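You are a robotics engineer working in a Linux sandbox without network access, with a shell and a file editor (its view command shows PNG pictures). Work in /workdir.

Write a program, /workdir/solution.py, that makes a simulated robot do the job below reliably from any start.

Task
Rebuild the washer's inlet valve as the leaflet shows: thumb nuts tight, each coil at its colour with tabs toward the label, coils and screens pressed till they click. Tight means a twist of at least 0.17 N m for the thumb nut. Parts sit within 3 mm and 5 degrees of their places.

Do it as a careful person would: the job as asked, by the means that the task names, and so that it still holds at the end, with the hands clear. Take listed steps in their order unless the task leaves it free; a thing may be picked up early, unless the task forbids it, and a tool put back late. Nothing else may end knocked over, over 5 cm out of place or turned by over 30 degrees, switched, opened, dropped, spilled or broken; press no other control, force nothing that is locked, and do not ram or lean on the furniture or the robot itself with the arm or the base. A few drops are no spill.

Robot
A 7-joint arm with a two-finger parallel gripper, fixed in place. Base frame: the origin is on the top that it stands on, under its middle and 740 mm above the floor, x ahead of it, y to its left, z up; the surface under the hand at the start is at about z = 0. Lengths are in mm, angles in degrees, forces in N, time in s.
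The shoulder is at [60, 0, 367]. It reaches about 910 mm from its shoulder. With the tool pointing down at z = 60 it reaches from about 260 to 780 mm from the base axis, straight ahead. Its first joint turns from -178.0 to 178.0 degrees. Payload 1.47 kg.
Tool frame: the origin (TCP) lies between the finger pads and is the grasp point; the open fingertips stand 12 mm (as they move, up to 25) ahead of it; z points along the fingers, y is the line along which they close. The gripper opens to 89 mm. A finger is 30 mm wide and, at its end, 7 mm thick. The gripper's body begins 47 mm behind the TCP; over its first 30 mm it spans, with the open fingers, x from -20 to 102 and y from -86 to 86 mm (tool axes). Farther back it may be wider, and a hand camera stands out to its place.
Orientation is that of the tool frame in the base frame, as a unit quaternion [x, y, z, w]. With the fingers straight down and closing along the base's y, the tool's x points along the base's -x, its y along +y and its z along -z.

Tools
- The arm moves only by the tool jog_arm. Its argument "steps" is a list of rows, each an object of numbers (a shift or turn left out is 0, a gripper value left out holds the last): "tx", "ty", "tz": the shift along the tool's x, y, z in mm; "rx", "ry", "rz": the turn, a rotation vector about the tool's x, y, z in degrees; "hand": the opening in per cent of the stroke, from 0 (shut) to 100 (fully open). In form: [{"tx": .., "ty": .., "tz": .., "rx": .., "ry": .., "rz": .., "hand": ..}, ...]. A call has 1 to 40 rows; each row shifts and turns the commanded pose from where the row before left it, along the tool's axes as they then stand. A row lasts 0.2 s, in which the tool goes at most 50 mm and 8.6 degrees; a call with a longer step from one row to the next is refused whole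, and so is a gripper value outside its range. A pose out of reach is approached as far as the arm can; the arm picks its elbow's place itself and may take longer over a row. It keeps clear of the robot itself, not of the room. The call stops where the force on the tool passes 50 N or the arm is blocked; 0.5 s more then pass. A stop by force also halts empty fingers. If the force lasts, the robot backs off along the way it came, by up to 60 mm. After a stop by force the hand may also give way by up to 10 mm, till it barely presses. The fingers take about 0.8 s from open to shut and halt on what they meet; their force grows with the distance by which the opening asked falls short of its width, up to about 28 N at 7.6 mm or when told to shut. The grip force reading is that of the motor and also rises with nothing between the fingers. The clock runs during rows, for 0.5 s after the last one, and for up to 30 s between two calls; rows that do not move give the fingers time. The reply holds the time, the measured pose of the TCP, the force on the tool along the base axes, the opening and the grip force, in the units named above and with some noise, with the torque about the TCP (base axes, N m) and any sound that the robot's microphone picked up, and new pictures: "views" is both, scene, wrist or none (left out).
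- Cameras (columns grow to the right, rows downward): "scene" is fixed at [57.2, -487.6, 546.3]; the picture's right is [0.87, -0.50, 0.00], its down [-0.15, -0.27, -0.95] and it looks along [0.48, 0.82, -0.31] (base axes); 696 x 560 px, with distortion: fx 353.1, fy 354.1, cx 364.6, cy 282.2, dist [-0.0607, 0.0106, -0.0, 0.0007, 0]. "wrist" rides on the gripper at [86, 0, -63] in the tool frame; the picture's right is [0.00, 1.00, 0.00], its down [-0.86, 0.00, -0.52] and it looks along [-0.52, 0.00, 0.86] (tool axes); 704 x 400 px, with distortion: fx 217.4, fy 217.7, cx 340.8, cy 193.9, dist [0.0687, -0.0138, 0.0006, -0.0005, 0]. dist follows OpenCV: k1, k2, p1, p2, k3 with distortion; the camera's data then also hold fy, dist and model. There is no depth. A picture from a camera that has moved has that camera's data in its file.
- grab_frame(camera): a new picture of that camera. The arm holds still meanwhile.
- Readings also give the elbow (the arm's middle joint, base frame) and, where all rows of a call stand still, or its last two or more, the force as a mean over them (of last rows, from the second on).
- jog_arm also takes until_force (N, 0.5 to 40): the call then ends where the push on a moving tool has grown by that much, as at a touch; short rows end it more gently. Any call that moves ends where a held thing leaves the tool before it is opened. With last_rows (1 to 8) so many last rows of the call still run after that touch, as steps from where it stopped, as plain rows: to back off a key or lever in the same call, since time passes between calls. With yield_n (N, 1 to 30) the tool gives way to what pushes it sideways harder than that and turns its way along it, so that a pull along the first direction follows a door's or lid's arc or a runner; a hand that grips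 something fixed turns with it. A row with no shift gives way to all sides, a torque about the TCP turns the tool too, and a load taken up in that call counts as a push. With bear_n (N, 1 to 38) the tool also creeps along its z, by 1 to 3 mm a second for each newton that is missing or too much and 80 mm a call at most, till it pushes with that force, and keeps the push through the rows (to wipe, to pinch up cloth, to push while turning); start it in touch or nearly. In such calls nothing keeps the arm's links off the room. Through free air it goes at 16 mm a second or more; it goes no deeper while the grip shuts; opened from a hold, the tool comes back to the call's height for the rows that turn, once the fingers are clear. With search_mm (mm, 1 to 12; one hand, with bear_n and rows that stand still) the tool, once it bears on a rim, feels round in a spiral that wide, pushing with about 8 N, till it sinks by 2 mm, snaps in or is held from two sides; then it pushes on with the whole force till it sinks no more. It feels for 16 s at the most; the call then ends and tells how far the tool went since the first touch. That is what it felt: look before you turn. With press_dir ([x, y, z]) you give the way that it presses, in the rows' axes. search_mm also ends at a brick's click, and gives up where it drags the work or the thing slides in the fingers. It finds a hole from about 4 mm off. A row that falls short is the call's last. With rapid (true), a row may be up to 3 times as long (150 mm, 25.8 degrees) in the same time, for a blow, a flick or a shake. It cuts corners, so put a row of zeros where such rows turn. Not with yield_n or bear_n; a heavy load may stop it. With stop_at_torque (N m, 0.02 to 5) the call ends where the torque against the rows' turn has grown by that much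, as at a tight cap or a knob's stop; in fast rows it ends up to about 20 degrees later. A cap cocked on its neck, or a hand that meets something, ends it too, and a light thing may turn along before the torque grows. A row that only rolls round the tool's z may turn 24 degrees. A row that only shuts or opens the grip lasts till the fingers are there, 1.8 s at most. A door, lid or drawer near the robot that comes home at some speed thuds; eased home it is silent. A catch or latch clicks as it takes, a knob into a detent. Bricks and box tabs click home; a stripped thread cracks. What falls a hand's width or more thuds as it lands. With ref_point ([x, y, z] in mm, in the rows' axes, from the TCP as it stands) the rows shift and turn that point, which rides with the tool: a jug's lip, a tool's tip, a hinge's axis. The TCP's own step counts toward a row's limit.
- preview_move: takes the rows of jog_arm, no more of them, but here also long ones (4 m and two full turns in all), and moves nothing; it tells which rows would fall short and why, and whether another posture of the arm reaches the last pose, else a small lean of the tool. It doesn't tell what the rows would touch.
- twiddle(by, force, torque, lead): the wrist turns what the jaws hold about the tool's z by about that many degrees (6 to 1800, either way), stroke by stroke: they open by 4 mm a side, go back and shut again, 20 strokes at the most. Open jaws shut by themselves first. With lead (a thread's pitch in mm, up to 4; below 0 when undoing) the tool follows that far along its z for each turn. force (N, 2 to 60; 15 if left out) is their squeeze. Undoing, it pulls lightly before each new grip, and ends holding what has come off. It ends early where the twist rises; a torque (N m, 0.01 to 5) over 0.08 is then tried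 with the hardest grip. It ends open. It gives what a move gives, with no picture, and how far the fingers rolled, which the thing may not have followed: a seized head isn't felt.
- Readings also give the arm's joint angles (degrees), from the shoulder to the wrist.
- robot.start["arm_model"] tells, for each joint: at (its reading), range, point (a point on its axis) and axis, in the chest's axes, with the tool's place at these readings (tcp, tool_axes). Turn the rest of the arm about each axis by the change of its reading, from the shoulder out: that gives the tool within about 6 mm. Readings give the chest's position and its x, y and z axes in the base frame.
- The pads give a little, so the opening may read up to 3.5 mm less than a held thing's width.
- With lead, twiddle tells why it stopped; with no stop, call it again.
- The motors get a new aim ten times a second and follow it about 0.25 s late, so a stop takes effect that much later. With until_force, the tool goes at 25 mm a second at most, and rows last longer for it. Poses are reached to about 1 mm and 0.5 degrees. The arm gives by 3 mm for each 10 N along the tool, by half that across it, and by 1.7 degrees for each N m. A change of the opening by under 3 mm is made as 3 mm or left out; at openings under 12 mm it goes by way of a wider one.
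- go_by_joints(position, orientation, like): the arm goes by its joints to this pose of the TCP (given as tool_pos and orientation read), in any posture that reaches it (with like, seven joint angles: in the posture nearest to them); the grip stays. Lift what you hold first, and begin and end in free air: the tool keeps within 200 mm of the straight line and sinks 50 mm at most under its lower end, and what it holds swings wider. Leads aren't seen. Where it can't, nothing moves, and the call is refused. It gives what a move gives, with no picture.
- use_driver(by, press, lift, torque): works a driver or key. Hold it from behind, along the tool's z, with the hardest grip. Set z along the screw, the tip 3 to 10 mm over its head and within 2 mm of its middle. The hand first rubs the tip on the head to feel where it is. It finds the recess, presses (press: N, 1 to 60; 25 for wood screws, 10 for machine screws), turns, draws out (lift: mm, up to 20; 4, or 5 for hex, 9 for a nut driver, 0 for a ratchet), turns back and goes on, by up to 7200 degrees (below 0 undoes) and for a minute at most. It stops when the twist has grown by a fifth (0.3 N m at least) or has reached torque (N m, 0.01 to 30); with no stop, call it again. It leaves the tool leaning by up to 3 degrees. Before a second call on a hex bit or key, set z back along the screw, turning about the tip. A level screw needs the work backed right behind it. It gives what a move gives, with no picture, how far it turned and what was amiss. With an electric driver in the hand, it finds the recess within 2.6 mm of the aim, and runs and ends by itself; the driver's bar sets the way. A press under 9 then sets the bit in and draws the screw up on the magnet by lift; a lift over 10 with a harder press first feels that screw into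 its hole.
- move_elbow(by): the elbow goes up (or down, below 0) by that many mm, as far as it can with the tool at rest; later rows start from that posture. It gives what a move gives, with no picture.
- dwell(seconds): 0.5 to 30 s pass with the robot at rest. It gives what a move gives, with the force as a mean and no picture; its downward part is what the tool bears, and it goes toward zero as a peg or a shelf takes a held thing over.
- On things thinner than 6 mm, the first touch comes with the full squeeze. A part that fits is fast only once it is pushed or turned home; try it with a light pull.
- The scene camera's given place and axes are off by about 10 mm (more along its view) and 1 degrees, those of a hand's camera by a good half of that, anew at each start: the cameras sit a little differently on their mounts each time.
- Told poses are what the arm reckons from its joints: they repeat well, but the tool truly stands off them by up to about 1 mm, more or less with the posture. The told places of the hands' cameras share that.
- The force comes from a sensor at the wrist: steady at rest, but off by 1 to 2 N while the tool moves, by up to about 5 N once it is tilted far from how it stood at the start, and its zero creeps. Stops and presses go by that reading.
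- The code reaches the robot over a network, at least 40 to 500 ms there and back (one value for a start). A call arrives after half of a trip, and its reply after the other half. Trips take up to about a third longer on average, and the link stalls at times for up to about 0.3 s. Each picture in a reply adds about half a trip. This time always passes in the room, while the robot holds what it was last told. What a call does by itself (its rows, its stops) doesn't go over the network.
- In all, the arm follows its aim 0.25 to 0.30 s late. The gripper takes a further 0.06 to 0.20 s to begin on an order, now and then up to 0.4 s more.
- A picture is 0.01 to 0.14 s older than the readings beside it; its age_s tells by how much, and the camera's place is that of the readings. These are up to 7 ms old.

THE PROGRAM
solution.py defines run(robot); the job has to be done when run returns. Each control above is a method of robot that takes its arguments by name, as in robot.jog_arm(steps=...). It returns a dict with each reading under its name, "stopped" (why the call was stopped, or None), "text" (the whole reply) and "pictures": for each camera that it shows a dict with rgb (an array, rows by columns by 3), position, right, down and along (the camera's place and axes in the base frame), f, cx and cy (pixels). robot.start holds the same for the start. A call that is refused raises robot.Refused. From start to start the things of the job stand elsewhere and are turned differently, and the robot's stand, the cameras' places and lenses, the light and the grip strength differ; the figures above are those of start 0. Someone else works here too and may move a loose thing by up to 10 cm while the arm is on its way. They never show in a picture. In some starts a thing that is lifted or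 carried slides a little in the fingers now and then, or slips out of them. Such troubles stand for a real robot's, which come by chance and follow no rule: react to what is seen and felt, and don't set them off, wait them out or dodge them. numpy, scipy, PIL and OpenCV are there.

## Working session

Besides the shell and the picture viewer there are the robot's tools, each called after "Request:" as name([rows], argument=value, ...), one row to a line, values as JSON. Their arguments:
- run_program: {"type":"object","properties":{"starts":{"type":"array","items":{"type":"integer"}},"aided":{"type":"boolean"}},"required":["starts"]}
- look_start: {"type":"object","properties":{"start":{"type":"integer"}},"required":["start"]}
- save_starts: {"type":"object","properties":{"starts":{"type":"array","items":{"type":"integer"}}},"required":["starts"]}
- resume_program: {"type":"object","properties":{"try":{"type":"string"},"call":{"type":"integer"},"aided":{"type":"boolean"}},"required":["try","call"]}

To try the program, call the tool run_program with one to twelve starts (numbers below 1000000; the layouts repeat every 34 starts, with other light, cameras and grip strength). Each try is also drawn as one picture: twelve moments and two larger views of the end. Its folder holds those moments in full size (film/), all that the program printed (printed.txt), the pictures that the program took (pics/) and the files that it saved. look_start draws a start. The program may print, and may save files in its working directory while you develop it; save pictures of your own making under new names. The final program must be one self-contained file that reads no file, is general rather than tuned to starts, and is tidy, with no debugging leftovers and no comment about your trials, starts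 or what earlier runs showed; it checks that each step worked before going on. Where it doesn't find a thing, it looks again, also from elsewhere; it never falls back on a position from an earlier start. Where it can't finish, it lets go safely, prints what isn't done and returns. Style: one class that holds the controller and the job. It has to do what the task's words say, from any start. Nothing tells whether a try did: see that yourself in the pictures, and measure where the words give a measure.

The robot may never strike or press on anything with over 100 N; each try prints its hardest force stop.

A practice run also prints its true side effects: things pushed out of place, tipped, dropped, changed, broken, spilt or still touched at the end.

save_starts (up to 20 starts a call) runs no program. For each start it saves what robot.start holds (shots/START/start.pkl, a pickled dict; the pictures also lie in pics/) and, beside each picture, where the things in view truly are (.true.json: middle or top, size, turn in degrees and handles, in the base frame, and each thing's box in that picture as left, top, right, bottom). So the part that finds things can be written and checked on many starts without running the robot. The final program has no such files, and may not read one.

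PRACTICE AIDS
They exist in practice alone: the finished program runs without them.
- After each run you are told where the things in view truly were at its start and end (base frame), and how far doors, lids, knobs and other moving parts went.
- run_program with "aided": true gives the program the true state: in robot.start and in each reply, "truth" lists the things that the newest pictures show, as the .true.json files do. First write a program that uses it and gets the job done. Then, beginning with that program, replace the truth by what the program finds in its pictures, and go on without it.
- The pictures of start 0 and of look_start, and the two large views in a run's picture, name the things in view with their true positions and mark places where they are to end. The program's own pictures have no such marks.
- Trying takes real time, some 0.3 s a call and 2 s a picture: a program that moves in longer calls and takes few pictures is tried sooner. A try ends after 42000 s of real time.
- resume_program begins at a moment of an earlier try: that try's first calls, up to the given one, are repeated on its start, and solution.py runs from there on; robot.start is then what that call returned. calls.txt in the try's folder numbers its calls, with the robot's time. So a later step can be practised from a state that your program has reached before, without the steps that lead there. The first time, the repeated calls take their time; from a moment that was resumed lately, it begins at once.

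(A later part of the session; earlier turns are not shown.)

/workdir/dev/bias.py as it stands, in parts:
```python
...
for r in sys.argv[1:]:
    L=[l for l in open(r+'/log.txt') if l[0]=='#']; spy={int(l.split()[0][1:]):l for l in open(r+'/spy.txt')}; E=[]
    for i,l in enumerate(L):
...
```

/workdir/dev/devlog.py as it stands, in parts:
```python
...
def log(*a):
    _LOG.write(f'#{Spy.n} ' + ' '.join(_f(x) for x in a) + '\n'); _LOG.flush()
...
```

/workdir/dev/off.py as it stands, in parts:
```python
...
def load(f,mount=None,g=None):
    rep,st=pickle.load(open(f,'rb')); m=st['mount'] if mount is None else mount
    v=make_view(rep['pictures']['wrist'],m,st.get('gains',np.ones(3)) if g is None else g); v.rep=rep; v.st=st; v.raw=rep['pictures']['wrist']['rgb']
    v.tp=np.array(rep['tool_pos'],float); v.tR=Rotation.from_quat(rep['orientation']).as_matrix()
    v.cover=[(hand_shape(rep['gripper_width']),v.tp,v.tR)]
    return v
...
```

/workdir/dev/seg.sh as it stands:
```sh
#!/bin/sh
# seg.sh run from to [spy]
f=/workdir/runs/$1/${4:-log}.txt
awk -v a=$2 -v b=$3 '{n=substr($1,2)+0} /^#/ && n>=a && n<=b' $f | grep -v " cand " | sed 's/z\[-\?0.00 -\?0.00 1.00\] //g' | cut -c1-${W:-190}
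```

```bash
cd /workdir/dev && W=200 ./seg.sh 020_start117 64 100 spy; grep -n "lower\|touched\|=====\|seat \|sighted" ../runs/020_start117/log.txt | cut -c1-110 | awk 'NR>25 && NR<100'; python3 -c "
import pickle
for t in pickle.load(open('/workdir/runs/020_start117/truth0.pkl','rb')): print(t['name'],t['centre'],t.get('yaw'),t.get('foot_top_z'))" | head -12
```

```text
#64 128.2 jog_arm n=4 tz=65.0 -> [347.2, -586.5, 76.0] F[0.1, -0.5, -0.2] T[0.07, 0.0, 0.0] w27.9 g0.1  
#65 129.3 jog_arm views=wrist n=1 -> [346.7, -586.6, 75.2] F[-0.1, -0.3, -0.3] T[0.06, -0.02, 0.0] w27.9 g0.2  
#66 131.5 jog_arm until_force=5 n=6 tx=-0.38 ty=0.26 tz=27.0 -> [346.5, -585.9, 47.5] F[0.2, -0.2, -0.1] T[0.03, 0.03, 0.0] w27.9 g0.0  
#67 132.6 jog_arm views=wrist n=1 -> [346.5, -585.9, 47.7] F[0.2, -0.1, -0.2] T[0.03, 0.03, 0.0] w27.9 g0.1  
#68 134.4 jog_arm until_force=5 n=4 tx=0.04 ty=0.01 tz=15.46 -> [346.6, -586.0, 32.8] F[-0.1, 0.2, -0.3] T[-0.02, -0.02, 0.01] w27.9 g0.0  
#69 135.5 jog_arm views=wrist n=1 -> [346.6, -585.9, 32.9] F[-0.1, 0.0, -0.4] T[0.01, -0.02, 0.01] w27.9 g0.1  
#70 136.8 jog_arm until_force=5 n=1 tx=0.03 ty=0.04 tz=-0.11 -> [346.6, -585.9, 32.8] F[0.0, 0.2, -0.5] T[-0.03, -0.01, 0.0] w27.9 g0.1  
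#71 138.0 jog_arm n=1 hand=19 -> [346.6, -585.9, 32.9] F[0.1, 0.0, -0.5] T[0.0, 0.01, 0.0] w17.2 g0.1  
#72 139.8 jog_arm until_force=3 n=10 tz=7.0 -> [346.6, -586.2, 32.3] F[-0.2, 0.2, 0.9] T[0.01, 0.03, 0.01] w17.2 g0.1 stopped in row 5: force 
#73 141.2 jog_arm n=1 hand=3 -> [346.6, -586.2, 32.4] F[-0.2, -0.2, -0.1] T[0.01, -0.01, 0.02] w11.2 g22.8  
#74 142.9 jog_arm until_force=7 n=4 tz=-20.0 -> [346.9, -585.9, 51.8] F[0.0, 0.1, -0.4] T[-0.01, -0.01, 0.0] w11.2 g22.8  
#75 144.6 jog_arm n=4 tz=-94.31 -> [346.2, -585.1, 145.5] F[0.1, 0.2, -0.7] T[0.0, 0.04, 0.01] w11.2 g22.6  
#76 146.8 go_by_joints p=[247.58 -393.24 146.61] -> [247.4, -392.8, 146.8] F[0.0, -0.6, -0.7] T[0.1, 0.0, 0.01] w11.2 g23.2   J[-63.0, 11.9, -1.6, 136.2, 1.1, 31.7, -4.4]
#77 147.8 jog_arm n=1 tz=13.46 -> [247.9, -393.1, 132.6] F[0.1, -0.2, -0.2] T[0.04, 0.03, 0.01] w11.2 g22.9  
#78 148.9 jog_arm views=wrist n=1 -> [247.9, -393.2, 133.0] F[0.1, -0.2, -0.2] T[0.03, 0.03, 0.01] w11.2 g22.4  
#79 152.2 jog_arm until_force=6 n=11 tx=-0.19 ty=0.39 tz=51.0 -> [248.1, -393.2, 82.8] F[0.1, 0.4, -0.6] T[-0.04, 0.01, 0.01] w11.2 g23.4  
#80 153.2 jog_arm views=wrist n=1 -> [248.0, -393.1, 82.8] F[-0.1, 0.1, -0.6] T[-0.01, -0.02, 0.01] w11.2 g23.1  
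#81 154.6 jog_arm until_force=6 n=1 tx=-0.44 ty=-0.1 -> [248.0, -393.1, 82.8] F[0.1, 0.1, -0.4] T[0.0, 0.01, 0.0] w11.2 g23.5  
#82 157.6 jog_arm until_force=4 n=14 tx=-0.07 ty=0.04 tz=21.0 -> [248.0, -393.7, 70.6] F[0.0, -0.6, 0.2] T[0.08, 0.0, 0.0] w11.2 g22.7 stopped in row 11: force 
#83 159.2 jog_arm until_force=6 n=4 tx=0.9 ty=-1.58 tz=-6.54 -> [249.2, -393.0, 76.6] F[0.4, -0.2, -0.6] T[0.05, 0.06, 0.01] w11.2 g23.0  
#84 161.2 jog_arm until_force=4 n=11 tx=-0.05 ty=0.03 tz=16.0 -> [249.0, -393.6, 72.5] F[-0.3, -0.4, -0.5] T[0.01, 0.01, 0.0] w11.2 g23.4 stopped in row 6: force 
#85 162.7 jog_arm until_force=6 n=3 tx=-1.74 ty=3.13 tz=-4.66 -> [245.5, -392.4, 77.8] F[0.2, 0.1, -0.6] T[0.0, 0.02, 0.0] w11.2 g22.4  
#86 164.7 jog_arm until_force=4 n=11 tx=-0.05 ty=0.03 tz=16.0 -> [246.4, -393.8, 73.4] F[0.5, -0.5, -0.3] T[0.04, -0.02, 0.0] w11.2 g22.6 stopped in row 6: force 
#87 166.1 jog_arm until_force=6 n=3 tx=-0.03 ty=-3.13 tz=-3.74 -> [248.0, -391.4, 77.3] F[-0.2, -0.7, -0.3] T[0.12, -0.03, 0.01] w11.2 g22.9  
#88 167.8 jog_arm until_force=4 n=11 tx=-0.05 ty=0.03 tz=16.0 -> [248.7, -391.9, 74.0] F[-0.2, -1.5, 0.0] T[0.12, 0.0, -0.01] w11.2 g23.1 stopped in row 5: force 
#89 169.3 jog_arm until_force=6 n=3 tx=1.85 ty=3.09 tz=-3.15 -> [246.7, -394.4, 77.2] F[0.0, 0.0, -0.5] T[0.0, 0.0, 0.0] w11.2 g23.2  
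#90 171.6 jog_arm until_force=4 n=11 tx=-0.05 ty=0.03 tz=16.0 -> [247.0, -395.0, 70.6] F[0.1, 0.1, 0.0] T[0.01, 0.03, 0.01] w11.2 g22.2 stopped in row 7: force 
#91 173.2 jog_arm until_force=6 n=4 tx=-2.7 ty=-1.54 tz=-6.56 -> [247.0, -391.2, 76.9] F[0.2, -0.9, -0.7] T[0.14, 0.01, 0.0] w11.2 g23.0  
#92 174.7 jog_arm until_force=4 n=11 tx=-0.05 ty=0.03 tz=16.0 -> [247.3, -391.2, 74.5] F[-0.3, -0.7, 0.4] T[0.09, -0.03, 0.0] w11.2 g23.1 stopped in row 3: force 
#93 176.2 jog_arm until_force=6 n=3 tx=3.61 ty=-0.05 tz=-2.64 -> [248.9, -394.4, 76.2] F[0.3, -0.3, -0.2] T[0.04, 0.05, 0.0] w11.2 g23.9  
#94 178.3 jog_arm until_force=4 n=11 tx=-0.05 ty=0.03 tz=16.0 -> [248.9, -394.2, 70.5] F[-0.1, 0.0, 0.1] T[0.06, 0.0, 0.02] w11.2 g22.9 stopped in row 7: force 
#95 179.4 jog_arm views=wrist n=1 -> [248.9, -394.2, 70.5] F[0.1, -0.3, -0.2] T[0.07, 0.02, 0.01] w11.2 g22.9  
#96 182.2 jog_arm until_force=7 n=9 tx=0.15 ty=-0.1 tz=-45.0 -> [248.4, -394.2, 116.1] F[0.3, -0.1, -0.2] T[0.02, 0.03, 0.02] w11.2 g22.3  
#97 183.5 jog_arm n=2 tz=-31.11 -> [248.5, -394.2, 147.2] F[0.4, -0.6, -0.6] T[0.1, 0.06, 0.0] w11.2 g23.0  
#98 185.7 go_by_joints p=[346.64 -586.29 146.61] -> [346.9, -586.2, 146.1] F[0.2, 0.4, -0.3] T[-0.05, 0.03, -0.01] w11.2 g23.1   J[-63.3, 47.6, -0.7, 77.4, 0.4, 55.0, -4.0]
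#99 187.3 jog_arm n=4 tz=68.46 -> [346.8, -586.4, 78.3] F[-0.4, -0.3, -0.1] T[0.04, -0.06, 0.0] w11.2 g22.4  
#100 192.4 jog_arm until_force=4 n=24 tz=60.0 -> [346.9, -586.2, 32.5] F[-0.2, -0.9, 0.6] T[0.09, -0.02, 0.0] w11.2 g23.1 stopped in row 21: force 
111:#166 touched <diaphragm [347.26 -587.60 3.96] t0 yaw0.0>
118:#176 lower [0.36 -0.38 5.55] (0.30, -0.20, 0.00) None
120:#178 lower [2.06 -0.28 7.95] (-0.50, -0.30, -0.30) None
122:#180 lower [-0.34 -0.28 7.35] (0.90, -1.60, -1.30) None
124:#182 lower [1.16 2.02 9.25] (-0.10, -0.10, 0.10) None
126:#184 lower [0.16 -1.38 5.55] (0.30, -0.20, 0.00) None
128:#186 lower [-0.74 1.72 9.35] (-0.10, -0.20, -0.10) None
130:#188 lower [1.36 -1.48 5.35] (0.00, -0.50, -0.10) None
133:#189 ===== diaphragm -40.00 39.12
145:#208 sighted <diaphragm [346.56 -585.26 1.32] t0 yaw0.0>
147:#210 sighted <diaphragm [346.61 -585.61 2.08] t0 yaw-0.0>
149:#213 touched <diaphragm [346.61 -586.95 3.86] t0 yaw0.0>
156:#223 lower [-0.01 -0.30 5.55] (0.90, -1.80, -1.80) None
158:#225 lower [1.29 0.00 5.35] (-0.50, -0.20, 0.20) None
160:#227 lower [-1.71 -0.20 10.85] (0.70, -0.30, 0.20) None
162:#229 lower [0.09 1.90 11.05] (-0.20, 0.10, 0.10) None
164:#231 lower [-0.61 -1.20 8.95] (2.30, -0.10, -0.90) None
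166:#233 lower [-1.61 2.50 11.25] (-0.10, -0.40, 0.40) None
168:#235 lower [0.49 -1.40 5.45] (-0.20, -0.70, 0.20) None
171:#236 ===== diaphragm -40.00 45.50
183:#255 sighted <diaphragm [346.10 -586.26 2.36] t0 yaw-0.0>
185:#257 sighted <diaphragm [346.02 -586.19 2.24] t0 yaw-0.0>
187:#260 touched <diaphragm [346.74 -587.02 3.86] t0 yaw0.0>
194:#270 lower [-0.16 -0.59 5.25] (-0.20, -0.40, 0.40) None
196:#272 lower [1.14 -0.59 7.45] (-0.30, -1.40, -0.60) None
198:#274 lower [-1.16 -0.99 8.05] (0.60, -0.40, 0.00) None
200:#276 lower [1.04 1.61 9.15] (-0.20, 0.00, 0.40) None
202:#278 lower [-0.66 -1.09 5.25] (-0.40, -0.10, 0.70) None
204:#280 lower [-1.16 0.81 8.85] (-0.20, -0.50, 0.10) None
206:#282 lower [0.34 -1.79 5.35] (-0.50, -0.10, 0.50) None
209:#283 ===== diaphragm -40.00 51.46
221:#302 sighted <diaphragm [346.05 -586.43 2.15] t0 yaw-0.0>
223:#304 sighted <diaphragm [345.92 -586.31 1.87] t0 yaw0.0>
225:#307 touched <diaphragm [346.96 -587.36 3.86] t0 yaw0.0>
232:#317 lower [0.26 0.04 5.25] (-0.30, -0.10, 0.30) None
234:#319 lower [1.46 -0.16 7.85] (-1.30, -0.60, 0.80) None
236:#321 lower [-0.74 -0.16 7.05] (1.20, -2.60, -1.60) None
238:#323 lower [0.76 2.24 9.05] (-0.20, 0.00, 0.00) None
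240:#325 lower [-1.04 -1.26 4.95] (-0.80, 0.00, 1.20) None
242:#329 seat diaphragm 0.81 (0.75, 0.79) 0.92 1.05
244:#329 ===== diaphragm 0.00 57.28
247:#338 sighted <diaphragm [348.57 -646.59 2.16] t0 yaw-0.0>
249:#340 sighted <diaphragm [348.43 -646.41 1.85] t0 yaw-0.0>
251:#343 touched <diaphragm [348.83 -647.63 3.76] t0 yaw0.0>
258:#353 lower [-0.24 -0.13 5.35] (-0.30, 0.50, 0.60) None
260:#355 lower [1.46 -0.13 7.65] (-0.20, -0.30, -0.60) None
262:#357 lower [-0.54 -0.33 7.35] (1.50, -2.40, -2.20) None
264:#359 lower [0.36 1.27 8.45] (0.10, -0.30, -0.50) None
266:#361 lower [-0.84 -1.13 5.45] (0.20, -0.10, 0.20) None
268:#363 lower [-1.54 2.37 9.25] (-0.20, 0.40, 0.10) None
270:#365 lower [0.26 -0.73 5.55] (-0.30, 0.50, 0.90) None
273:#366 ===== diaphragm 0.00 58.13
284:#385 sighted <diaphragm [345.81 -586.16 1.95] t0 yaw-0.0>
286:#387 sighted <diaphragm [345.69 -586.13 1.80] t0 yaw-0.0>
288:#390 touched <diaphragm [346.78 -587.09 3.76] t0 yaw0.0>
295:#400 lower [-0.02 -0.30 5.35] (-0.10, 0.30, 0.80) None
297:#402 lower [1.78 -0.30 8.05] (0.00, 0.30, -0.10) None
299:#404 lower [-0.72 -0.80 5.45] (0.50, -0.20, 0.30) None
301:#406 lower [0.88 0.40 8.05] (-0.30, -0.30, -0.20) None
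303:#408 lower [-0.22 -2.00 5.45] (0.00, 0.90, 0.40) None
305:#410 lower [0.18 0.00 7.55] (0.60, -3.00, -1.90) None
307:#412 lower [0.58 -0.70 5.45] (-0.10, 0.00, 0.20) None
310:#413 ===== diaphragm 0.00 64.23
321:#432 sighted <diaphragm [346.61 -586.11 1.93] t0 yaw-0.0>
323:#434 sighted <diaphragm [346.46 -586.01 1.63] t0 yaw-0.0>
325:#437 touched <diaphragm [347.58 -587.04 3.86] t0 yaw0.0>
332:#447 lower [0.52 -0.04 5.55] (-0.30, 0.30, 0.60) None
334:#449 lower [1.72 -0.24 7.55] (-0.20, 0.10, 0.00) None
336:#451 lower [-0.78 -0.84 5.45] (0.00, -0.30, 0.20) None
338:#453 lower [0.92 0.16 7.35] (-0.90, -2.70, -1.70) None
340:#455 lower [0.22 -1.74 5.25] (0.30, 0.10, 0.10) None
342:#457 lower [0.02 0.16 7.35] (1.10, -2.10, -1.60) None
344:#459 lower [1.02 -0.14 5.25] (0.20, 0.80, 0.10) None
347:#460 ===== diaphragm 0.00 70.18
inlet valve body [286.0, -408.0, 29.0] -27.0 [-2.0, 59.0]
diaphragm [347.0, -696.0, 10.0] 90.0 [3.0, 16.0]
guide tube [292.0, -695.0, 23.0] 90.0 [3.0, 43.0]
diaphragm [347.0, -641.0, 10.0] 90.0 [3.0, 16.0]
guide tube [292.0, -640.0, 23.0] 90.0 [3.0, 43.0]
diaphragm [347.0, -586.0, 10.0] 90.0 [3.0, 16.0]
guide tube [292.0, -585.0, 23.0] 90.0 [3.0, 43.0]
retainer plate [242.0, -159.0, 15.0] 90.0 [11.0, 19.0]
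thumb nut [297.0, -194.0, 12.0] 90.0 [3.0, 20.0]
thumb nut [298.0, -124.0, 12.0] 90.0 [3.0, 20.0]
red coil [353.0, -94.0, 21.0] 90.0 [3.0, 39.0]
yellow coil [352.0, -224.0, 21.0] 90.0 [3.0, 39.0]
```

```bash
cd /workdir/dev && cat lowers.py; for r in ../runs/020_start1*; do echo $r $(grep -A0 "calib" $r/log.txt | tail -1 | cut -d' ' -f4-12) $(python3 -c "
import pickle
for t in pickle.load(open('$r/truth0.pkl','rb')):
    if 'body' in t['name']: print(t['centre'],t.get('foot_top_z'))"); grep "height" $r/log.txt | head -6 | tr '\n' ' '; echo; done
```

```text
import sys,re
for r in sys.argv[1:]:
    out=[]
    for l in open(r+'/log.txt'):
        w=l.split()
        if len(w)<2 or w[0][0]!='#': continue
        if w[1]=='=====': out.append('|'+w[2][0]+w[2][1])
        elif w[1]=='lower': out.append((w[2]+'N' if w[2]!='4' else '')+'%.1f'%float(w[5][:-1])+('!' if 'snap' in l else ''))
        elif w[1]=='search': out.append('S')
        elif w[1]=='TROUBLE': out.append('T'+w[0])
    print(r[-4:],' '.join(out).replace(' |','|'))
../runs/020_start112 [5.40 2.62 2.95 -0.27 0.42 -0.16] [460.99 239.61 -9.24] [465.0, 236.0, 22.0] [-9.0, 52.0]
#82 height 3.90 #110 height 3.90 #138 height 4.24 #182 height -0.29 #207 height 6.52 #208 height -0.48 
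../runs/020_start113 [-3.00 6.23 -2.84 -0.74 0.09 -0.03] [398.69 342.84 -9.86] [398.0, 348.0, 21.0] [-10.0, 51.0]
#84 height 3.82 #112 height 3.82 #140 height 3.66 #171 height 7.37 #172 height 0.57 #201 height -0.03 
../runs/020_start114 [-1.99 -0.19 -4.50 -0.12 0.18 -0.40] [454.11 167.41 -3.93] [458.0, 170.0, 27.0] [-4.0, 57.0]
#82 height 4.19 #110 height 3.82 #138 height 3.20 #163 height 0.63 #188 height 1.24 #217 height 1.33 
../runs/020_start115 [4.46 0.01 -5.15 -0.54 0.06 0.35] [485.16 149.58 -1.91] [485.0, 155.0, 29.0] [-2.0, 59.0]
#82 height 3.67 #110 height 3.91 #165 height 3.47 #190 height -0.22 #215 height 7.57 #216 height 0.97 
../runs/020_start116 [-3.85 -1.35 2.49 -0.52 -0.11 0.04] [394.24 228.91 -8.34] [399.0, 229.0, 22.0] [-8.0, 53.0]
#82 height 3.70 #110 height 3.63 #138 height 2.08 #173 height 0.25 #198 height -0.11 #231 height -0.12 
../runs/020_start117 [-2.13 6.82 5.51 0.12 0.52 -0.30] [284.02 -412.65 -3.39] [286.0, -408.0, 29.0] [-2.0, 59.0]
#82 height 5.45 #84 height 7.35 #86 height 8.25 #88 height 8.85 #90 height 5.45 #92 height 9.35 
../runs/020_start118 [-1.47 -1.78 12.62 -0.55 -0.28 -0.03] [481.99 216.05 -0.14] [482.0, 211.0, 30.0] [0.0, 61.0]
#82 height 3.81 #110 height 4.00 #138 height 4.04 #163 height 1.01 #188 height 7.56 #189 height 0.56 
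../runs/020_start119 [0.48 -4.64 -7.54 -0.26 -0.44 0.08] [467.55 -305.57 -2.88] [465.0, -302.0, 27.0] [-4.0, 57.0]
#82 height 3.04 #110 height 2.94 #138 height 2.98 #163 height -0.95 #188 height -0.36 #212 height -0.36 
```

```bash
cd /workdir/dev && cat > hz.py <<'E'
import glob,re,pickle
for r in sorted(glob.glob('/workdir/runs/01[6-9]_start*')+glob.glob('/workdir/runs/02*_start*')):
    try: L=open(r+'/log.txt').read().split('\n')
    except: continue
    c=[l for l in L if ' calib ' in l]
    if not c: continue
    vz=float(re.findall(r'\[([^\]]*)\]',c[-1])[1].split()[2])
    t=[float(re.findall(r'\[([^\]]*)\]',l)[0].split()[2])-vz for l in L if 'touched <diaph' in l][:3]
    h=[float(l.split()[2]) for l in L if ' height ' in l][:3]
    T=pickle.load(open(r+'/truth0.pkl','rb')); z0=[x for x in T if 'body' in x['name']]
    if t: print(r[-12:],'vz',vz,z0[0]['foot_top_z'][0] if z0 else None,'touch',[round(x,1) for x in t],'h',h)
E
python3 hz.py
```

```text
016_start101 vz -8.11 -8.0 touch [5.4, 4.7, 5.1] h []
s/016_start3 vz -4.54 -4.0 touch [5.1, 4.4, 4.9] h []
017_start102 vz -9.3 -9.0 touch [6.2, 6.0, 6.1] h [4.26, 6.16, 4.06]
017_start103 vz -0.72 -1.0 touch [5.7, 5.9, 5.0] h [4.01, 1.72, 2.84]
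017_start106 vz -5.55 -6.0 touch [5.7, 5.9, 5.5] h [3.81, 3.81, 4.15]
017_start107 vz -2.55 -3.0 touch [5.2, 5.3, 4.9] h [3.11, 3.31, 3.26]
017_start109 vz -2.34 -2.0 touch [5.7, 4.9, 4.7] h [3.49, 3.73, 1.32]
017_start110 vz -9.15 -9.0 touch [5.7, 5.8, 5.6] h [3.81, 3.81, 1.81]
017_start111 vz -7.73 -9.0 touch [4.7, 4.8, 4.5] h [2.99, 2.49, 2.99]
017_start120 vz -9.11 -9.0 touch [5.5, 4.7, 5.1] h [3.17, 3.41, 1.56]
018_start102 vz -9.55 -9.0 touch [6.2, 6.3, 6.0] h [4.22, 4.31, 4.12]
018_start111 vz -8.17 -9.0 touch [5.2, 5.2, 4.8] h [5.54, 6.84, 3.34]
018_start121 vz -8.53 -9.0 touch [5.7, 5.6, 5.5] h [3.79, 3.49, 3.73]
018_start122 vz -0.18 0.0 touch [5.5, 5.8, 5.4] h [3.64, 3.84, 2.24]
018_start123 vz -1.43 -2.0 touch [5.4, 5.0, 4.7] h [5.49, 7.29, 3.19]
018_start124 vz -2.18 -2.0 touch [5.9, 5.6, 5.5] h [3.54, 3.34, 1.56]
020_start112 vz -9.24 -9.0 touch [6.2, 6.1, 5.6] h [3.9, 3.9, 4.24]
020_start113 vz -9.86 -10.0 touch [5.7, 5.7, 5.3] h [3.82, 3.82, 3.66]
020_start114 vz -3.93 -4.0 touch [6.1, 5.5, 5.1] h [4.19, 3.82, 3.2]
020_start115 vz -1.91 -2.0 touch [6.0, 5.5, 5.4] h [3.67, 3.91, 3.47]
020_start116 vz -8.34 -8.0 touch [5.8, 5.0, 5.4] h [3.7, 3.63, 2.08]
020_start117 vz -3.39 -2.0 touch [7.2, 7.0, 7.3] h [5.45, 7.35, 8.25]
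020_start118 vz -0.14 0.0 touch [5.8, 5.7, 5.6] h [3.81, 4.0, 4.04]
020_start119 vz -2.88 -4.0 touch [5.0, 4.9, 4.5] h [3.04, 2.94, 2.98]
```

```bash
cd /workdir/dev && grep -n "=====\|TROUBLE" ../runs/020_start118/log.txt | cut -c1-100 | tail -14
```

```text
46:#86 ===== diaphragm 0.00 25.22
64:#114 ===== diaphragm 40.00 26.27
82:#142 ===== guide tube -40.00 27.38
99:#167 ===== guide tube 0.00 28.45
118:#193 ===== guide tube 40.00 29.52
135:#218 ===== retainer plate 0.00 30.50
157:#248 ===== thumb nut -80.00 41.09
164:#265 TROUBLE the thumb nut isn't in the fingers
165:#266 ===== thumb nut -80.00 41.94
190:#303 ===== thumb nut 80.00 49.52
220:#350 TROUBLE the thumb nut isn't on its seat
221:#351 ===== thumb nut 80.00 58.37
226:#360 TROUBLE something is in the way to the thumb nut
227:#361 ===== thumb nut 80.00 62.53
```

```bash
cd /workdir/dev && W=170 ./seg.sh 020_start118 248 275; W=170 ./seg.sh 020_start118 303 365; W=190 ./seg.sh 020_start118 255 266 spy;  W=230 ./seg.sh 020_start118 312 340 spy
```

```text
#248 seat retainer plate 0.70 [] 0.34 3.88
#248       TRUE retainer plate [482.0, 216.0, 51.0] y2.0 t0 [47.0, 55.0]
#248 ===== thumb nut -80.00 41.09
#248 grip [767.82 196.43 39.03] -164.50 [0.15 0.04 -0.99]
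#255 sight 0.78 <thumb nut [771.80 197.37 4.86] t0 yaw0.0> False
#257 sighted <thumb nut [771.66 197.33 4.65] t0 yaw0.0>
#257       TRUE thumb nut [772.0, 197.0, 13.0] y-3.0 t0 [5.0, 22.0]
#259 sighted <thumb nut [771.98 197.46 5.33] t0 yaw0.0>
#259       TRUE thumb nut [772.0, 197.0, 13.0] y-3.0 t0 [5.0, 22.0]
#265 TROUBLE the thumb nut isn't in the fingers
#266 ===== thumb nut -80.00 41.94
#269 grip [702.11 201.45 37.83] -162.59 [0.00 0.00 -1.00]
#275 sight 0.72 <thumb nut [701.77 201.35 4.86] t0 yaw0.0> False
#303 seat thumb nut 0.62 (1.00) 0.36 0.95
#303       TRUE thumb nut [562.0, 218.0, 57.0] y-25.0 t0 [49.0, 66.0]
#303 ===== thumb nut 80.00 49.52
#306 grip [771.26 200.57 39.03] -164.26 [0.15 0.04 -0.99]
#312 sight 0.47 <thumb nut [775.89 201.96 4.86] t0 yaw-0.0> False
#314 sighted <thumb nut [775.75 201.96 2.40] t0 yaw0.0>
#314       TRUE thumb nut [773.0, 200.0, 16.0] y-59.0 t90 [2.0, 30.0]
#316 sighted <thumb nut [776.71 202.54 3.04] t0 yaw-0.0>
#316       TRUE thumb nut [773.0, 200.0, 16.0] y-59.0 t90 [2.0, 30.0]
#323 held (0.27, [0.17 -0.04 -0.00], [-0.00 -0.01 -0.00]) (0.45, [-4.79 0.01 -1.60], [0.00 -21.05 0.00]) 0.27
#323       TRUE thumb nut [399.0, 212.0, 121.0] y-58.0 t90 [107.0, 135.0]
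#323 SLID
#323 valve 0.75 [0.09 -0.82 -0.00] 0.06
#325 held (0.50, [0.06 0.11 0.00], [0.00 0.00 0.00]) (0.55, [-2.93 0.10 0.10], [0.00 -9.43 0.00]) 0.49
#325       TRUE thumb nut [399.0, 211.0, 83.0] y-21.0 t70 [66.0, 100.0]
#325 valve 0.77 [0.26 -0.14 -0.00] 0.05
#327 lower [0.04 -0.76 11.90] (-0.40, 0.50, 1.80) None
#327 height 11.90
#328 search
#328 height 6.90
#334 valve 0.65 [-0.25 0.27 0.00] 0.04
#338 seat thumb nut -0.14 (0.61) 0.28 0.12
#338       TRUE thumb nut [417.0, 222.0, 61.0] y-141.0 t158 [47.0, 75.0]
#342 seat thumb nut -0.01 (0.28) 0.91 0.29
#342       TRUE thumb nut [417.0, 222.0, 61.0] y-141.0 t158 [47.0, 75.0]
#346 seat thumb nut 0.12 (0.24) 0.90 0.07
#346       TRUE thumb nut [417.0, 222.0, 61.0] y-141.0 t158 [47.0, 75.0]
#350 seat thumb nut 0.09 (0.22) 0.72 0.40
#350       TRUE thumb nut [417.0, 222.0, 61.0] y-141.0 t158 [47.0, 75.0]
#350 TROUBLE the thumb nut isn't on its seat
#351 ===== thumb nut 80.00 58.37
#354 grip [402.04 213.55 81.33] -148.03 [0.00 0.00 -1.00]
#359 sight 0.50 <thumb nut [417.73 224.17 48.36] t0 yaw-0.0> False
#360 TROUBLE something is in the way to the thumb nut
#361 ===== thumb nut 80.00 62.53
#255 477.4 jog_arm views=wrist n=1 -> [761.3, 195.0, 83.4] F[0.1, 0.1, 0.7] T[-0.02, 0.03, -0.01] w39.3 g0.0  
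#256 479.7 jog_arm until_force=5 n=6 tx=0.18 ty=0.16 tz=27.03 -> [765.2, 195.7, 56.7] F[0.2, 0.2, 0.6] T[-0.04, 0.03, -0.01] w38.7 g0.0  
#257 480.9 jog_arm views=wrist n=1 -> [765.2, 195.7, 56.7] F[0.2, 0.2, 0.7] T[-0.04, 0.03, -0.01] w38.7 g0.1  
#258 482.9 jog_arm until_force=5 n=4 tx=-0.17 tz=18.18 -> [768.3, 196.7, 38.8] F[0.0, 0.3, 0.5] T[-0.06, 0.0, -0.02] w38.7 g0.0  
#259 484.0 jog_arm views=wrist n=1 -> [768.3, 196.7, 39.1] F[0.1, 0.2, 0.5] T[-0.04, 0.01, -0.02] w38.7 g0.1  
#260 485.5 jog_arm until_force=5 n=1 tx=0.44 ty=-0.04 tz=-0.62 -> [768.3, 196.7, 39.1] F[0.0, 0.4, 0.5] T[-0.06, 0.0, -0.02] w38.7 g0.0  
#261 487.0 jog_arm n=1 hand=16 -> [768.3, 196.7, 39.1] F[0.0, 0.3, 0.5] T[-0.04, -0.01, -0.01] w22.8 g22.8  
#262 489.0 jog_arm until_force=7 n=5 tz=-20.0 -> [765.7, 195.5, 59.5] F[0.3, 0.2, 0.2] T[-0.04, 0.04, -0.01] w22.8 g22.5  
#263 491.2 jog_arm n=4 tz=-91.72 -> [751.8, 191.8, 149.7] F[0.2, 0.2, 0.6] T[-0.04, 0.03, -0.01] w14.1 g0.0 stopped in row 4: the held thing left the tool; the commanded pose is now the meas
#264 492.7 jog_arm n=1 hand=37 -> [751.8, 191.8, 149.8] F[0.2, 0.2, 0.6] T[-0.03, 0.02, -0.01] w32.7 g0.0  
#265 494.9 jog_arm until_force=7 n=6 tz=-30.0 -> [747.3, 190.7, 180.1] F[0.2, 0.2, 0.5] T[-0.03, 0.04, -0.01] w33.3 g0.1  
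#266 496.0 jog_arm views=wrist n=1 -> [747.2, 190.8, 179.3] F[0.2, 0.4, 0.4] T[-0.05, 0.02, -0.02] w33.3 g0.1  
#312 728.3 jog_arm views=wrist n=1 -> [764.8, 198.7, 83.4] F[0.0, -0.1, 0.2] T[0.01, -0.01, -0.02] w39.3 g0.0  
#313 730.6 jog_arm until_force=5 n=6 tx=0.92 ty=-0.08 tz=27.15 -> [769.9, 200.1, 56.5] F[-0.2, -0.1, 0.5] T[0.01, -0.03, -0.01] w39.3 g0.1  
#314 731.8 jog_arm views=wrist n=1 -> [770.0, 200.0, 56.9] F[-0.2, 0.1, 0.5] T[-0.01, -0.04, -0.02] w39.3 g0.0  
#315 733.9 jog_arm until_force=5 n=5 tx=-0.52 ty=-0.04 tz=20.4 -> [772.4, 200.7, 36.3] F[-0.2, 0.0, 0.3] T[0.0, -0.03, -0.02] w39.3 g0.0  
#316 735.1 jog_arm views=wrist n=1 -> [772.4, 200.7, 36.6] F[-0.1, -0.1, 0.4] T[0.01, -0.02, -0.02] w39.3 g0.1  
#317 736.4 jog_arm until_force=5 n=1 tx=1.17 ty=-0.29 tz=-0.46 -> [774.1, 201.0, 37.7] F[-0.1, -0.1, 0.2] T[0.01, -0.02, -0.02] w39.3 g0.0  
#318 738.0 jog_arm n=1 hand=16 -> [773.8, 200.9, 37.2] F[-0.2, -0.1, 0.3] T[-0.01, -0.03, -0.02] w24.3 g24.9  
#319 739.9 jog_arm until_force=7 n=5 tz=-20.0 -> [770.5, 200.5, 56.4] F[0.0, 0.0, -0.5] T[0.0, -0.01, -0.02] w24.3 g25.0  
#320 741.9 jog_arm n=4 tz=-94.05 -> [755.6, 196.8, 149.8] F[-0.4, 0.1, 0.1] T[-0.03, -0.07, -0.03] w24.3 g25.1  
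#321 744.7 go_by_joints p=[397.65 213.05 149.86] -> [397.4, 213.0, 150.1] F[0.0, -0.2, -0.1] T[0.02, -0.01, -0.01] w24.3 g25.4   J[31.0, 2.8, 1.3, 151.3, -7.8, 17.0, 22.5]
#322 745.9 jog_arm n=1 tz=7.94 -> [399.4, 213.4, 142.5] F[0.0, -0.2, -0.2] T[0.03, -0.01, -0.01] w24.3 g24.5  
#323 747.0 jog_arm views=wrist n=1 -> [399.2, 213.5, 142.6] F[0.0, -0.2, -0.1] T[0.02, 0.0, -0.02] w24.3 g24.8  
#324 750.4 jog_arm until_force=6 n=8 tx=-19.06 ty=0.54 tz=34.45 rx=-1.01 ry=21.05 rz=2.82 -> [391.9, 210.3, 103.3] F[-0.1, 0.5, 0.9] T[-0.09, 0.07, -0.05] w24.3 g25.0  
#325 751.6 jog_arm views=wrist n=1 -> [391.9, 210.4, 103.2] F[0.0, 0.5, 0.9] T[-0.09, 0.08, -0.05] w24.3 g25.1  
#326 753.1 jog_arm until_force=6 n=1 tx=0.18 ty=0.27 tz=0.1 -> [391.8, 210.4, 103.2] F[-0.1, 0.4, 0.9] T[-0.08, 0.08, -0.05] w24.3 g24.9  
#327 756.0 jog_arm until_force=4 n=18 tx=-13.59 ty=0.06 tz=23.33 -> [392.3, 210.0, 92.0] F[-0.4, 0.5, 1.8] T[-0.11, 0.08, -0.07] w24.3 g25.1 stopped in row 10: force 
#328 773.3 jog_arm bear_n=6 search_mm=3 press_dir=[-0.502394010272335, 0.0018247700529623462, 0.8646368767619936] n=3 -> [392.0, 216.0, 87.0] F[0.4, 3.0, 4.5] T[-0.03, 0.02, -0.04] w21.9 g25.8  {'the tool went since the first touc
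#329 775.2 jog_arm n=1 hand=37 -> [391.8, 215.8, 86.9] F[-0.1, 0.5, 1.3] T[-0.09, 0.08, -0.06] w33.3 g0.1  
#330 777.5 jog_arm until_force=7 n=7 tz=-30.0 -> [377.3, 210.8, 111.6] F[0.0, 0.4, 1.2] T[-0.08, 0.09, -0.06] w33.3 g0.1  
#331 779.1 jog_arm n=2 tz=-42.78 -> [356.6, 205.4, 148.3] F[-0.1, 0.7, 1.1] T[-0.1, 0.07, -0.07] w33.3 g0.0  
#332 782.6 go_by_joints p=[402.29 213.34 149.86] -> [402.5, 213.6, 150.6] F[-0.1, -0.4, -0.4] T[0.06, -0.02, -0.02] w33.3 g0.2   J[30.1, 6.6, 1.8, 142.7, -0.2, 30.6, -80.1]
#333 783.8 jog_arm n=1 tz=8.02 -> [402.4, 213.5, 142.0] F[-0.2, -0.4, -0.2] T[0.06, -0.04, -0.02] w33.3 g0.0  
#334 785.0 jog_arm views=wrist n=1 -> [402.4, 213.5, 142.1] F[-0.3, -0.4, -0.3] T[0.06, -0.04, -0.02] w33.3 g0.0  
#335 789.0 jog_arm until_force=4 n=14 tx=0.29 ty=-0.15 tz=55.0 rz=-0.04 -> [402.6, 213.5, 95.7] F[0.1, -0.3, -0.2] T[0.04, -0.01, -0.02] w33.3 g0.2 stopped in row 14: force 
#336 791.1 jog_arm until_force=7 n=6 tz=-30.0 -> [402.6, 213.5, 126.3] F[-0.1, -0.2, -0.3] T[0.03, -0.03, -0.02] w33.3 g0.0  
#337 792.5 jog_arm n=1 hand=44 -> [402.7, 213.5, 126.1] F[-0.1, -0.2, -0.4] T[0.03, -0.02, -0.02] w39.3 g0.0  
#338 793.6 jog_arm views=wrist n=1 -> [402.7, 213.5, 126.1] F[-0.1, -0.1, -0.4] T[0.02, -0.03, -0.02] w39.3 g0.0  
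#339 795.0 jog_arm n=1 tz=-24.15 -> [402.2, 212.9, 150.2] F[-0.1, -0.5, -0.2] T[0.06, -0.03, -0.02] w39.3 g0.1  
#340 797.7 go_by_joints p=[371.70 195.07 149.86] -> [371.9, 195.1, 149.9] F[-0.1, 0.4, 0.5] T[-0.09, 0.0, -0.04] w39.3 g0.1   J[30.6, -2.4, 1.6, 166.0, 0.7, -3.8, -0.7]
```

```bash
cd /workdir/dev && grep -l "" ../runs/*/spy.txt | wc -l; for f in ../runs/*/spy.txt; do grep -H "held thing left" $f | sed 's/..\/runs\///; s/\/spy.txt//' | cut -c1-190 | sed 's/F\[.*\] w/w/'; done; grep -B8 -A14 "isn't in the fingers" ../runs/020_start112/log.txt | grep -v cand | cut -c1-150
```

```text
54
013_start103:#164 301.1 jog_arm until_force=6 n=10 tx=-18.3 tz=-41.11 -> [153.1, 110.8, 48.5] w4.0 g0.2 stopped in row 3: the held thing left the tool;
013_start104:#526 1127.8 jog_arm views=wrist n=1 -> [766.3, 34.5, 56.8] w19.2 g0.3 stopped in row 1: the held thing left the tool; the commanded pose is
013_start107:#255 401.7 jog_arm n=4 tz=-91.21 -> [673.5, 380.8, 147.6] w24.8 g0.0 stopped in row 4: the held thing left the tool; the commanded pose is
017_start102:#428 1061.0 jog_arm until_force=7 n=7 tz=-34.0 -> [783.2, 211.0, 64.2] w19.1 g0.1 stopped in row 7: the held thing left the tool; the c
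017_start102:#545 1284.5 jog_arm n=3 tz=-77.57 -> [731.9, 211.7, 139.6] w18.4 g0.0 stopped in row 3: the held thing left the tool; the commanded pose
018_start102:#433 950.5 jog_arm n=4 tz=-92.48 -> [742.9, 254.9, 139.2] w13.6 g0.1 stopped in row 4: the held thing left the tool; the commanded pose 
018_start122:#368 779.0 jog_arm until_force=7 n=4 tz=-20.0 -> [272.9, -115.1, 58.9] w13.9 g0.0 stopped in row 4: the held thing left the tool; the com
018_start123:#92 154.6 jog_arm until_force=7 n=7 tz=-34.0 -> [718.4, -313.3, 64.9] w19.2 g0.0 stopped in row 6: the held thing left the tool; the comma
018_start123:#387 781.4 jog_arm n=4 tz=-91.29 -> [726.6, -253.3, 149.1] w13.6 g0.5 stopped in row 4: the held thing left the tool; the commanded pose
018_start123:#407 823.4 jog_arm n=4 tz=-95.1 -> [721.0, -264.1, 148.0] w13.6 g0.2 stopped in row 4: the held thing left the tool; the commanded pose i
019_start121:#137 238.3 jog_arm n=3 tz=-76.81 -> [661.4, -252.5, 142.7] w18.4 g0.0 stopped in row 3: the held thing left the tool; the commanded pose 
019_start122:#140 254.5 jog_arm n=3 tz=-76.08 -> [338.1, -244.5, 151.0] w18.3 g0.1 stopped in row 3: the held thing left the tool; the commanded pose 
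020_start112:#413 1092.7 jog_arm n=3 tx=-1.55 ty=-0.45 tz=-10.05 rz=-0.03 -> [473.5, 181.4, 78.7] w18.8 g0.0 stopped in row 3: the held thing left t
020_start112:#449 1163.8 jog_arm n=6 tz=-30.0 -> [496.4, 262.8, 96.1] w11.6 g0.9 stopped in row 1: the held thing left the tool; the commanded pose i
020_start116:#417 960.4 jog_arm n=3 tz=-10.66 rz=-0.12 -> [445.0, 195.1, 79.5] w18.8 g0.0 stopped in row 3: the held thing left the tool; the commanded p
020_start118:#263 491.2 jog_arm n=4 tz=-91.72 -> [751.8, 191.8, 149.7] w14.1 g0.0 stopped in row 4: the held thing left the tool; the commanded pose is
#142       TRUE diaphragm [433.0, 211.0, 38.0] y-10.0 t0 [31.0, 44.0]
#142 ===== guide tube -40.00 27.38
#142 grip [288.49 217.55 36.56] -136.41 [0.00 0.00 -1.00]
#148 sight 0.74 <guide tube [288.31 217.20 -4.24] t0 yaw-0.0> False
#150 sighted <guide tube [288.40 217.19 -4.10] t0 yaw-0.0>
#150       TRUE guide tube [289.0, 217.0, 16.0] y6.0 t0 [-4.0, 36.0]
#152 sighted <guide tube [288.43 217.09 -4.04] t0 yaw-0.0>
#152       TRUE guide tube [289.0, 217.0, 16.0] y6.0 t0 [-4.0, 36.0]
#157 TROUBLE the guide tube isn't in the fingers
#158 ===== guide tube -40.00 28.05
#162 grip [287.77 218.17 36.56] -136.24 [0.00 0.00 -1.00]
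#167 sight 0.73 <guide tube [287.53 217.84 -4.24] t0 yaw-0.0> False
#169 sighted <guide tube [287.66 217.84 -4.04] t0 yaw-0.0>
#169       TRUE guide tube [288.0, 218.0, 16.0] y-1.0 t0 [-4.0, 36.0]
#171 sighted <guide tube [287.68 217.71 -4.13] t0 yaw-0.0>
#171       TRUE guide tube [288.0, 218.0, 16.0] y-1.0 t0 [-4.0, 36.0]
#178 held (0.36, [-0.32 -0.12 0.00], [0.01 -0.03 -0.00]) (0.35, [-5.63 -0.13 5.99], [0.01 -8.22 0.00]) 0.33
#178       TRUE guide tube [489.0, 268.0, 120.0] y-16.0 t0 [100.0, 140.0]
#178 valve 0.78 [-0.28 0.66 -0.00] -0.06
#180 held (0.44, [-0.64 -0.13 0.00], [-0.00 -0.04 -0.00]) (0.45, [-0.82 -0.14 -0.06], [0.00 -0.40 0.00]) 0.34
```

```bash
cd /workdir/dev && for r in ../runs/01[0-9]_* ../runs/02*; do n=$(grep -c "=====" $r/log.txt 2>/dev/null); [ "${n:-0}" -gt 10 ] && echo "$(basename $r) $n $(grep "TROUBLE" $r/log.txt | cut -d' ' -f4- | sort | uniq -c | head -3 | tr -s ' ' | tr '\n' ';') slid=$(grep -c SLID $r/log.txt)"; done | cut -c1-200
```

```text
012_start52 15  1 yellow coil stands another way round; slid=0
013_start101 19  1 diaphragm isn't where it was; 1 retainer plate isn't where it was; 3 yellow coil isn't where it was; slid=0
013_start104 23  1 blue coil isn't in the fingers; 2 blue coil stands another way round; 2 retainer plate doesn't go in; slid=0
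013_start105 15  1 thumb nut isn't where it was; slid=0
013_start107 19  1 guide tube isn't where it was; 4 hand can't get at the blue coil; 1 retainer plate isn't in the fingers; slid=0
017_start102 18  1 blue coil isn't in the fingers; 2 red coil doesn't click; 1 red coil isn't in the fingers; slid=0
017_start103 17  1 hand can't get at the diaphragm; 2 thumb nut isn't in the fingers; slid=0
017_start106 14  slid=1
017_start107 14  slid=1
017_start109 14  slid=0
017_start110 14  slid=0
017_start111 13  slid=0
017_start120 14  slid=1
018_start102 16  3 is in the way to the thumb nut; 2 thumb nut isn't in the fingers; 3 thumb nut isn't where it was; slid=0
018_start111 22  1 red coil isn't where it was; 1 thumb nut isn't where it was; 8 yellow coil isn't where it was; slid=0
018_start121 19  8 red coil isn't where it was; slid=0
018_start122 20  5 hand can't get at the red coil; 2 red coil can't be taken up the right way round; 1 red coil isn't where it was; slid=0
018_start123 20  2 thumb nut isn't in the fingers; 1 thumb nut isn't where it was; 1 yellow coil doesn't come free; slid=0
018_start124 20  8 red coil isn't where it was; 1 thumb nut isn't where it was; slid=0
020_start112 15  1 guide tube isn't in the fingers; slid=0
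020_start113 15  1 guide tube isn't where it was; slid=0
020_start114 14  slid=0
020_start115 16  1 blue coil isn't where it was; 1 diaphragm doesn't come free; slid=2
020_start116 15  1 guide tube isn't where it was; slid=0
020_start117 14  13 diaphragm doesn't go in; slid=0
020_start118 12  1 is in the way to the thumb nut; 1 thumb nut isn't in the fingers; 1 thumb nut isn't on its seat; slid=1
020_start119 14  slid=2
```

```bash
cd /workdir/dev && W=200 ./seg.sh 020_start112 153 158 spy; W=230 ./seg.sh 020_start112 410 414 spy; echo; grep "TROUBLE" ../runs/017_start103/log.txt ../runs/018_start123/log.txt ../runs/018_start102/log.txt | cut -c9-100; cat t7.py; grep -h -B3 "doesn't come free" ../runs/020_start115/log.txt | cut -c1-150
```

```text
#153 288.8 jog_arm until_force=5 n=1 tx=-0.04 ty=0.09 tz=-0.05 -> [288.2, 217.6, 37.0] F[0.2, -0.1, 0.0] T[0.02, 0.01, 0.01] w27.6 g0.1  
#154 290.4 jog_arm n=1 hand=2 -> [288.2, 217.6, 36.9] F[0.3, -0.1, 0.0] T[0.02, 0.03, 0.01] w10.8 g24.4  
#155 292.1 jog_arm until_force=7 n=4 tz=-20.0 -> [287.7, 217.4, 57.0] F[0.1, -0.1, -0.2] T[0.02, 0.01, 0.01] w10.8 g0.1  
#156 293.8 jog_arm n=1 hand=24 -> [287.9, 217.5, 56.9] F[0.2, -0.1, -0.1] T[0.02, 0.02, 0.0] w20.3 g0.0  
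#157 295.9 jog_arm until_force=7 n=6 tz=-30.0 -> [287.8, 216.8, 87.1] F[0.5, -0.2, 0.0] T[0.02, 0.07, 0.0] w20.3 g0.1  
#158 297.1 jog_arm views=wrist n=1 -> [287.9, 217.0, 87.0] F[0.5, -0.1, -0.1] T[0.01, 0.07, 0.0] w20.3 g0.0  
#410 1085.0 jog_arm until_force=4 n=14 tx=-0.15 ty=-0.08 tz=55.0 rz=0.03 -> [476.3, 180.4, 74.9] F[-0.2, 0.4, 0.3] T[-0.08, -0.03, 0.0] w18.8 g0.0  
#411 1088.1 jog_arm until_force=20 n=12 tz=17.0 rz=-0.03 -> [476.5, 180.3, 69.9] F[-0.2, 0.0, 4.0] T[-0.01, 0.0, 0.0] w16.3 g0.0 stopped in row 11: force 
#412 1091.2 jog_arm until_force=30 n=12 tz=16.85 rz=-0.03 -> [476.9, 180.3, 69.0] F[1.2, -0.7, 1.4] T[-0.1, -0.08, -0.01] w16.0 g3.5 stopped in row 11: force {'heard': 'snap'}
#413 1092.7 jog_arm n=3 tx=-1.55 ty=-0.45 tz=-10.05 rz=-0.03 -> [473.5, 181.4, 78.7] F[-0.2, 0.4, -0.1] T[-0.07, -0.03, -0.01] w18.8 g0.0 stopped in row 3: the held thing left the tool; the commanded pose is now the measured one 
#414 1094.4 jog_arm until_force=7 n=4 tz=-20.0 -> [473.2, 181.7, 98.5] F[0.1, 0.2, 0.2] T[-0.04, 0.01, -0.01] w18.8 g0.1  

017_start103/log.txt:#114 TROUBLE the hand can't get at the diaphragm
017_start103/log.txt:#303 TROUBLE the thumb nut isn't in the fingers
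017_start103/log.txt:#321 TROUBLE the thumb nut isn't in the fingers
018_start123/log.txt:#333 TROUBLE the thumb nut isn't where it was
018_start123/log.txt:#389 TROUBLE the thumb nut isn't in the fingers
018_start123/log.txt:#409 TROUBLE the thumb nut isn't in the fingers
018_start123/log.txt:#562 TROUBLE the yellow coil isn't where it was
018_start123/log.txt:#586 TROUBLE the yellow coil isn't in the fingers
018_start123/log.txt:#658 TROUBLE the yellow coil doesn't come free
018_start102/log.txt:#386 TROUBLE something is in the way to the thumb nut
018_start102/log.txt:#400 TROUBLE something is in the way to the thumb nut
018_start102/log.txt:#414 TROUBLE something is in the way to the thumb nut
018_start102/log.txt:#435 TROUBLE the thumb nut isn't in the fingers
018_start102/log.txt:#445 TROUBLE the thumb nut isn't where it was
018_start102/log.txt:#464 TROUBLE the thumb nut isn't in the fingers
018_start102/log.txt:#475 TROUBLE the thumb nut isn't where it was
018_start102/log.txt:#486 TROUBLE the thumb nut isn't where it was
def truth(kind=None,p=None):
    T=[t for t in (Spy.me.truth or []) if kind is None or t['name'].endswith(kind)]
    if p is not None: T=sorted(T,key=lambda t:norm(t['centre']-p))[:1]
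    if T: log('      TRUE',' | '.join(f"{t['name']} {t['centre']} y{t.get('yaw')} t{t.get('tilt')} {t.get('foot_top_z')}" for t in T))
ValveBuilder.experiment=lambda b,seats:None
def run(robot):
    robot=Spy(robot); Spy.me=robot; b=ValveBuilder(robot); Spy.job=b
    pickle.dump(robot.start.get('truth'),open('truth0.pkl','wb'))
    b.rebuild()
def experiment(b,seats):
    rng=np.random.default_rng(int(b.valve.p[0]))
    for seat in seats[-3:]+seats[-2:]:
        try:
            b.fetch(seat)
            b.glide(b.aim_p-b.aim_R[:,2]*rng.uniform(10,70)+np.r_[rng.uniform(-8,8,2),0],turn(Z*rng.uniform(-40,40))@b.aim_R@turn(turn(Z*rng.uniform(-100,100))@Y*50))
            b.missed+=b.in_hand(); b.release(); b.glide(b.aim_p+40*Z); b.look(); log('DROPPED'); truth(seat.kind)
        except Exception: log('EXP',traceback.format_exc())
        for k in range(4):
            try:
                b.free_hand(); b.take_stock(b.p); b.fetch(seat); b.look(); log('GOT',b.in_hand()[0]); truth(seat.kind); b.set_down(); break
            except RuntimeError as e: log('TROUBLE',e)
    raise LookupError('test')
ValveBuilder.experiment=experiment
#125 sighted <diaphragm [180.43 156.25 4.02] t0 yaw-0.0>
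#125       TRUE diaphragm [179.0, 156.0, 10.0] y-6.0 t0 [3.0, 16.0]
#128 touched <diaphragm [179.91 156.19 3.51] t0 yaw-0.0>
#130 TROUBLE the diaphragm doesn't come free
```

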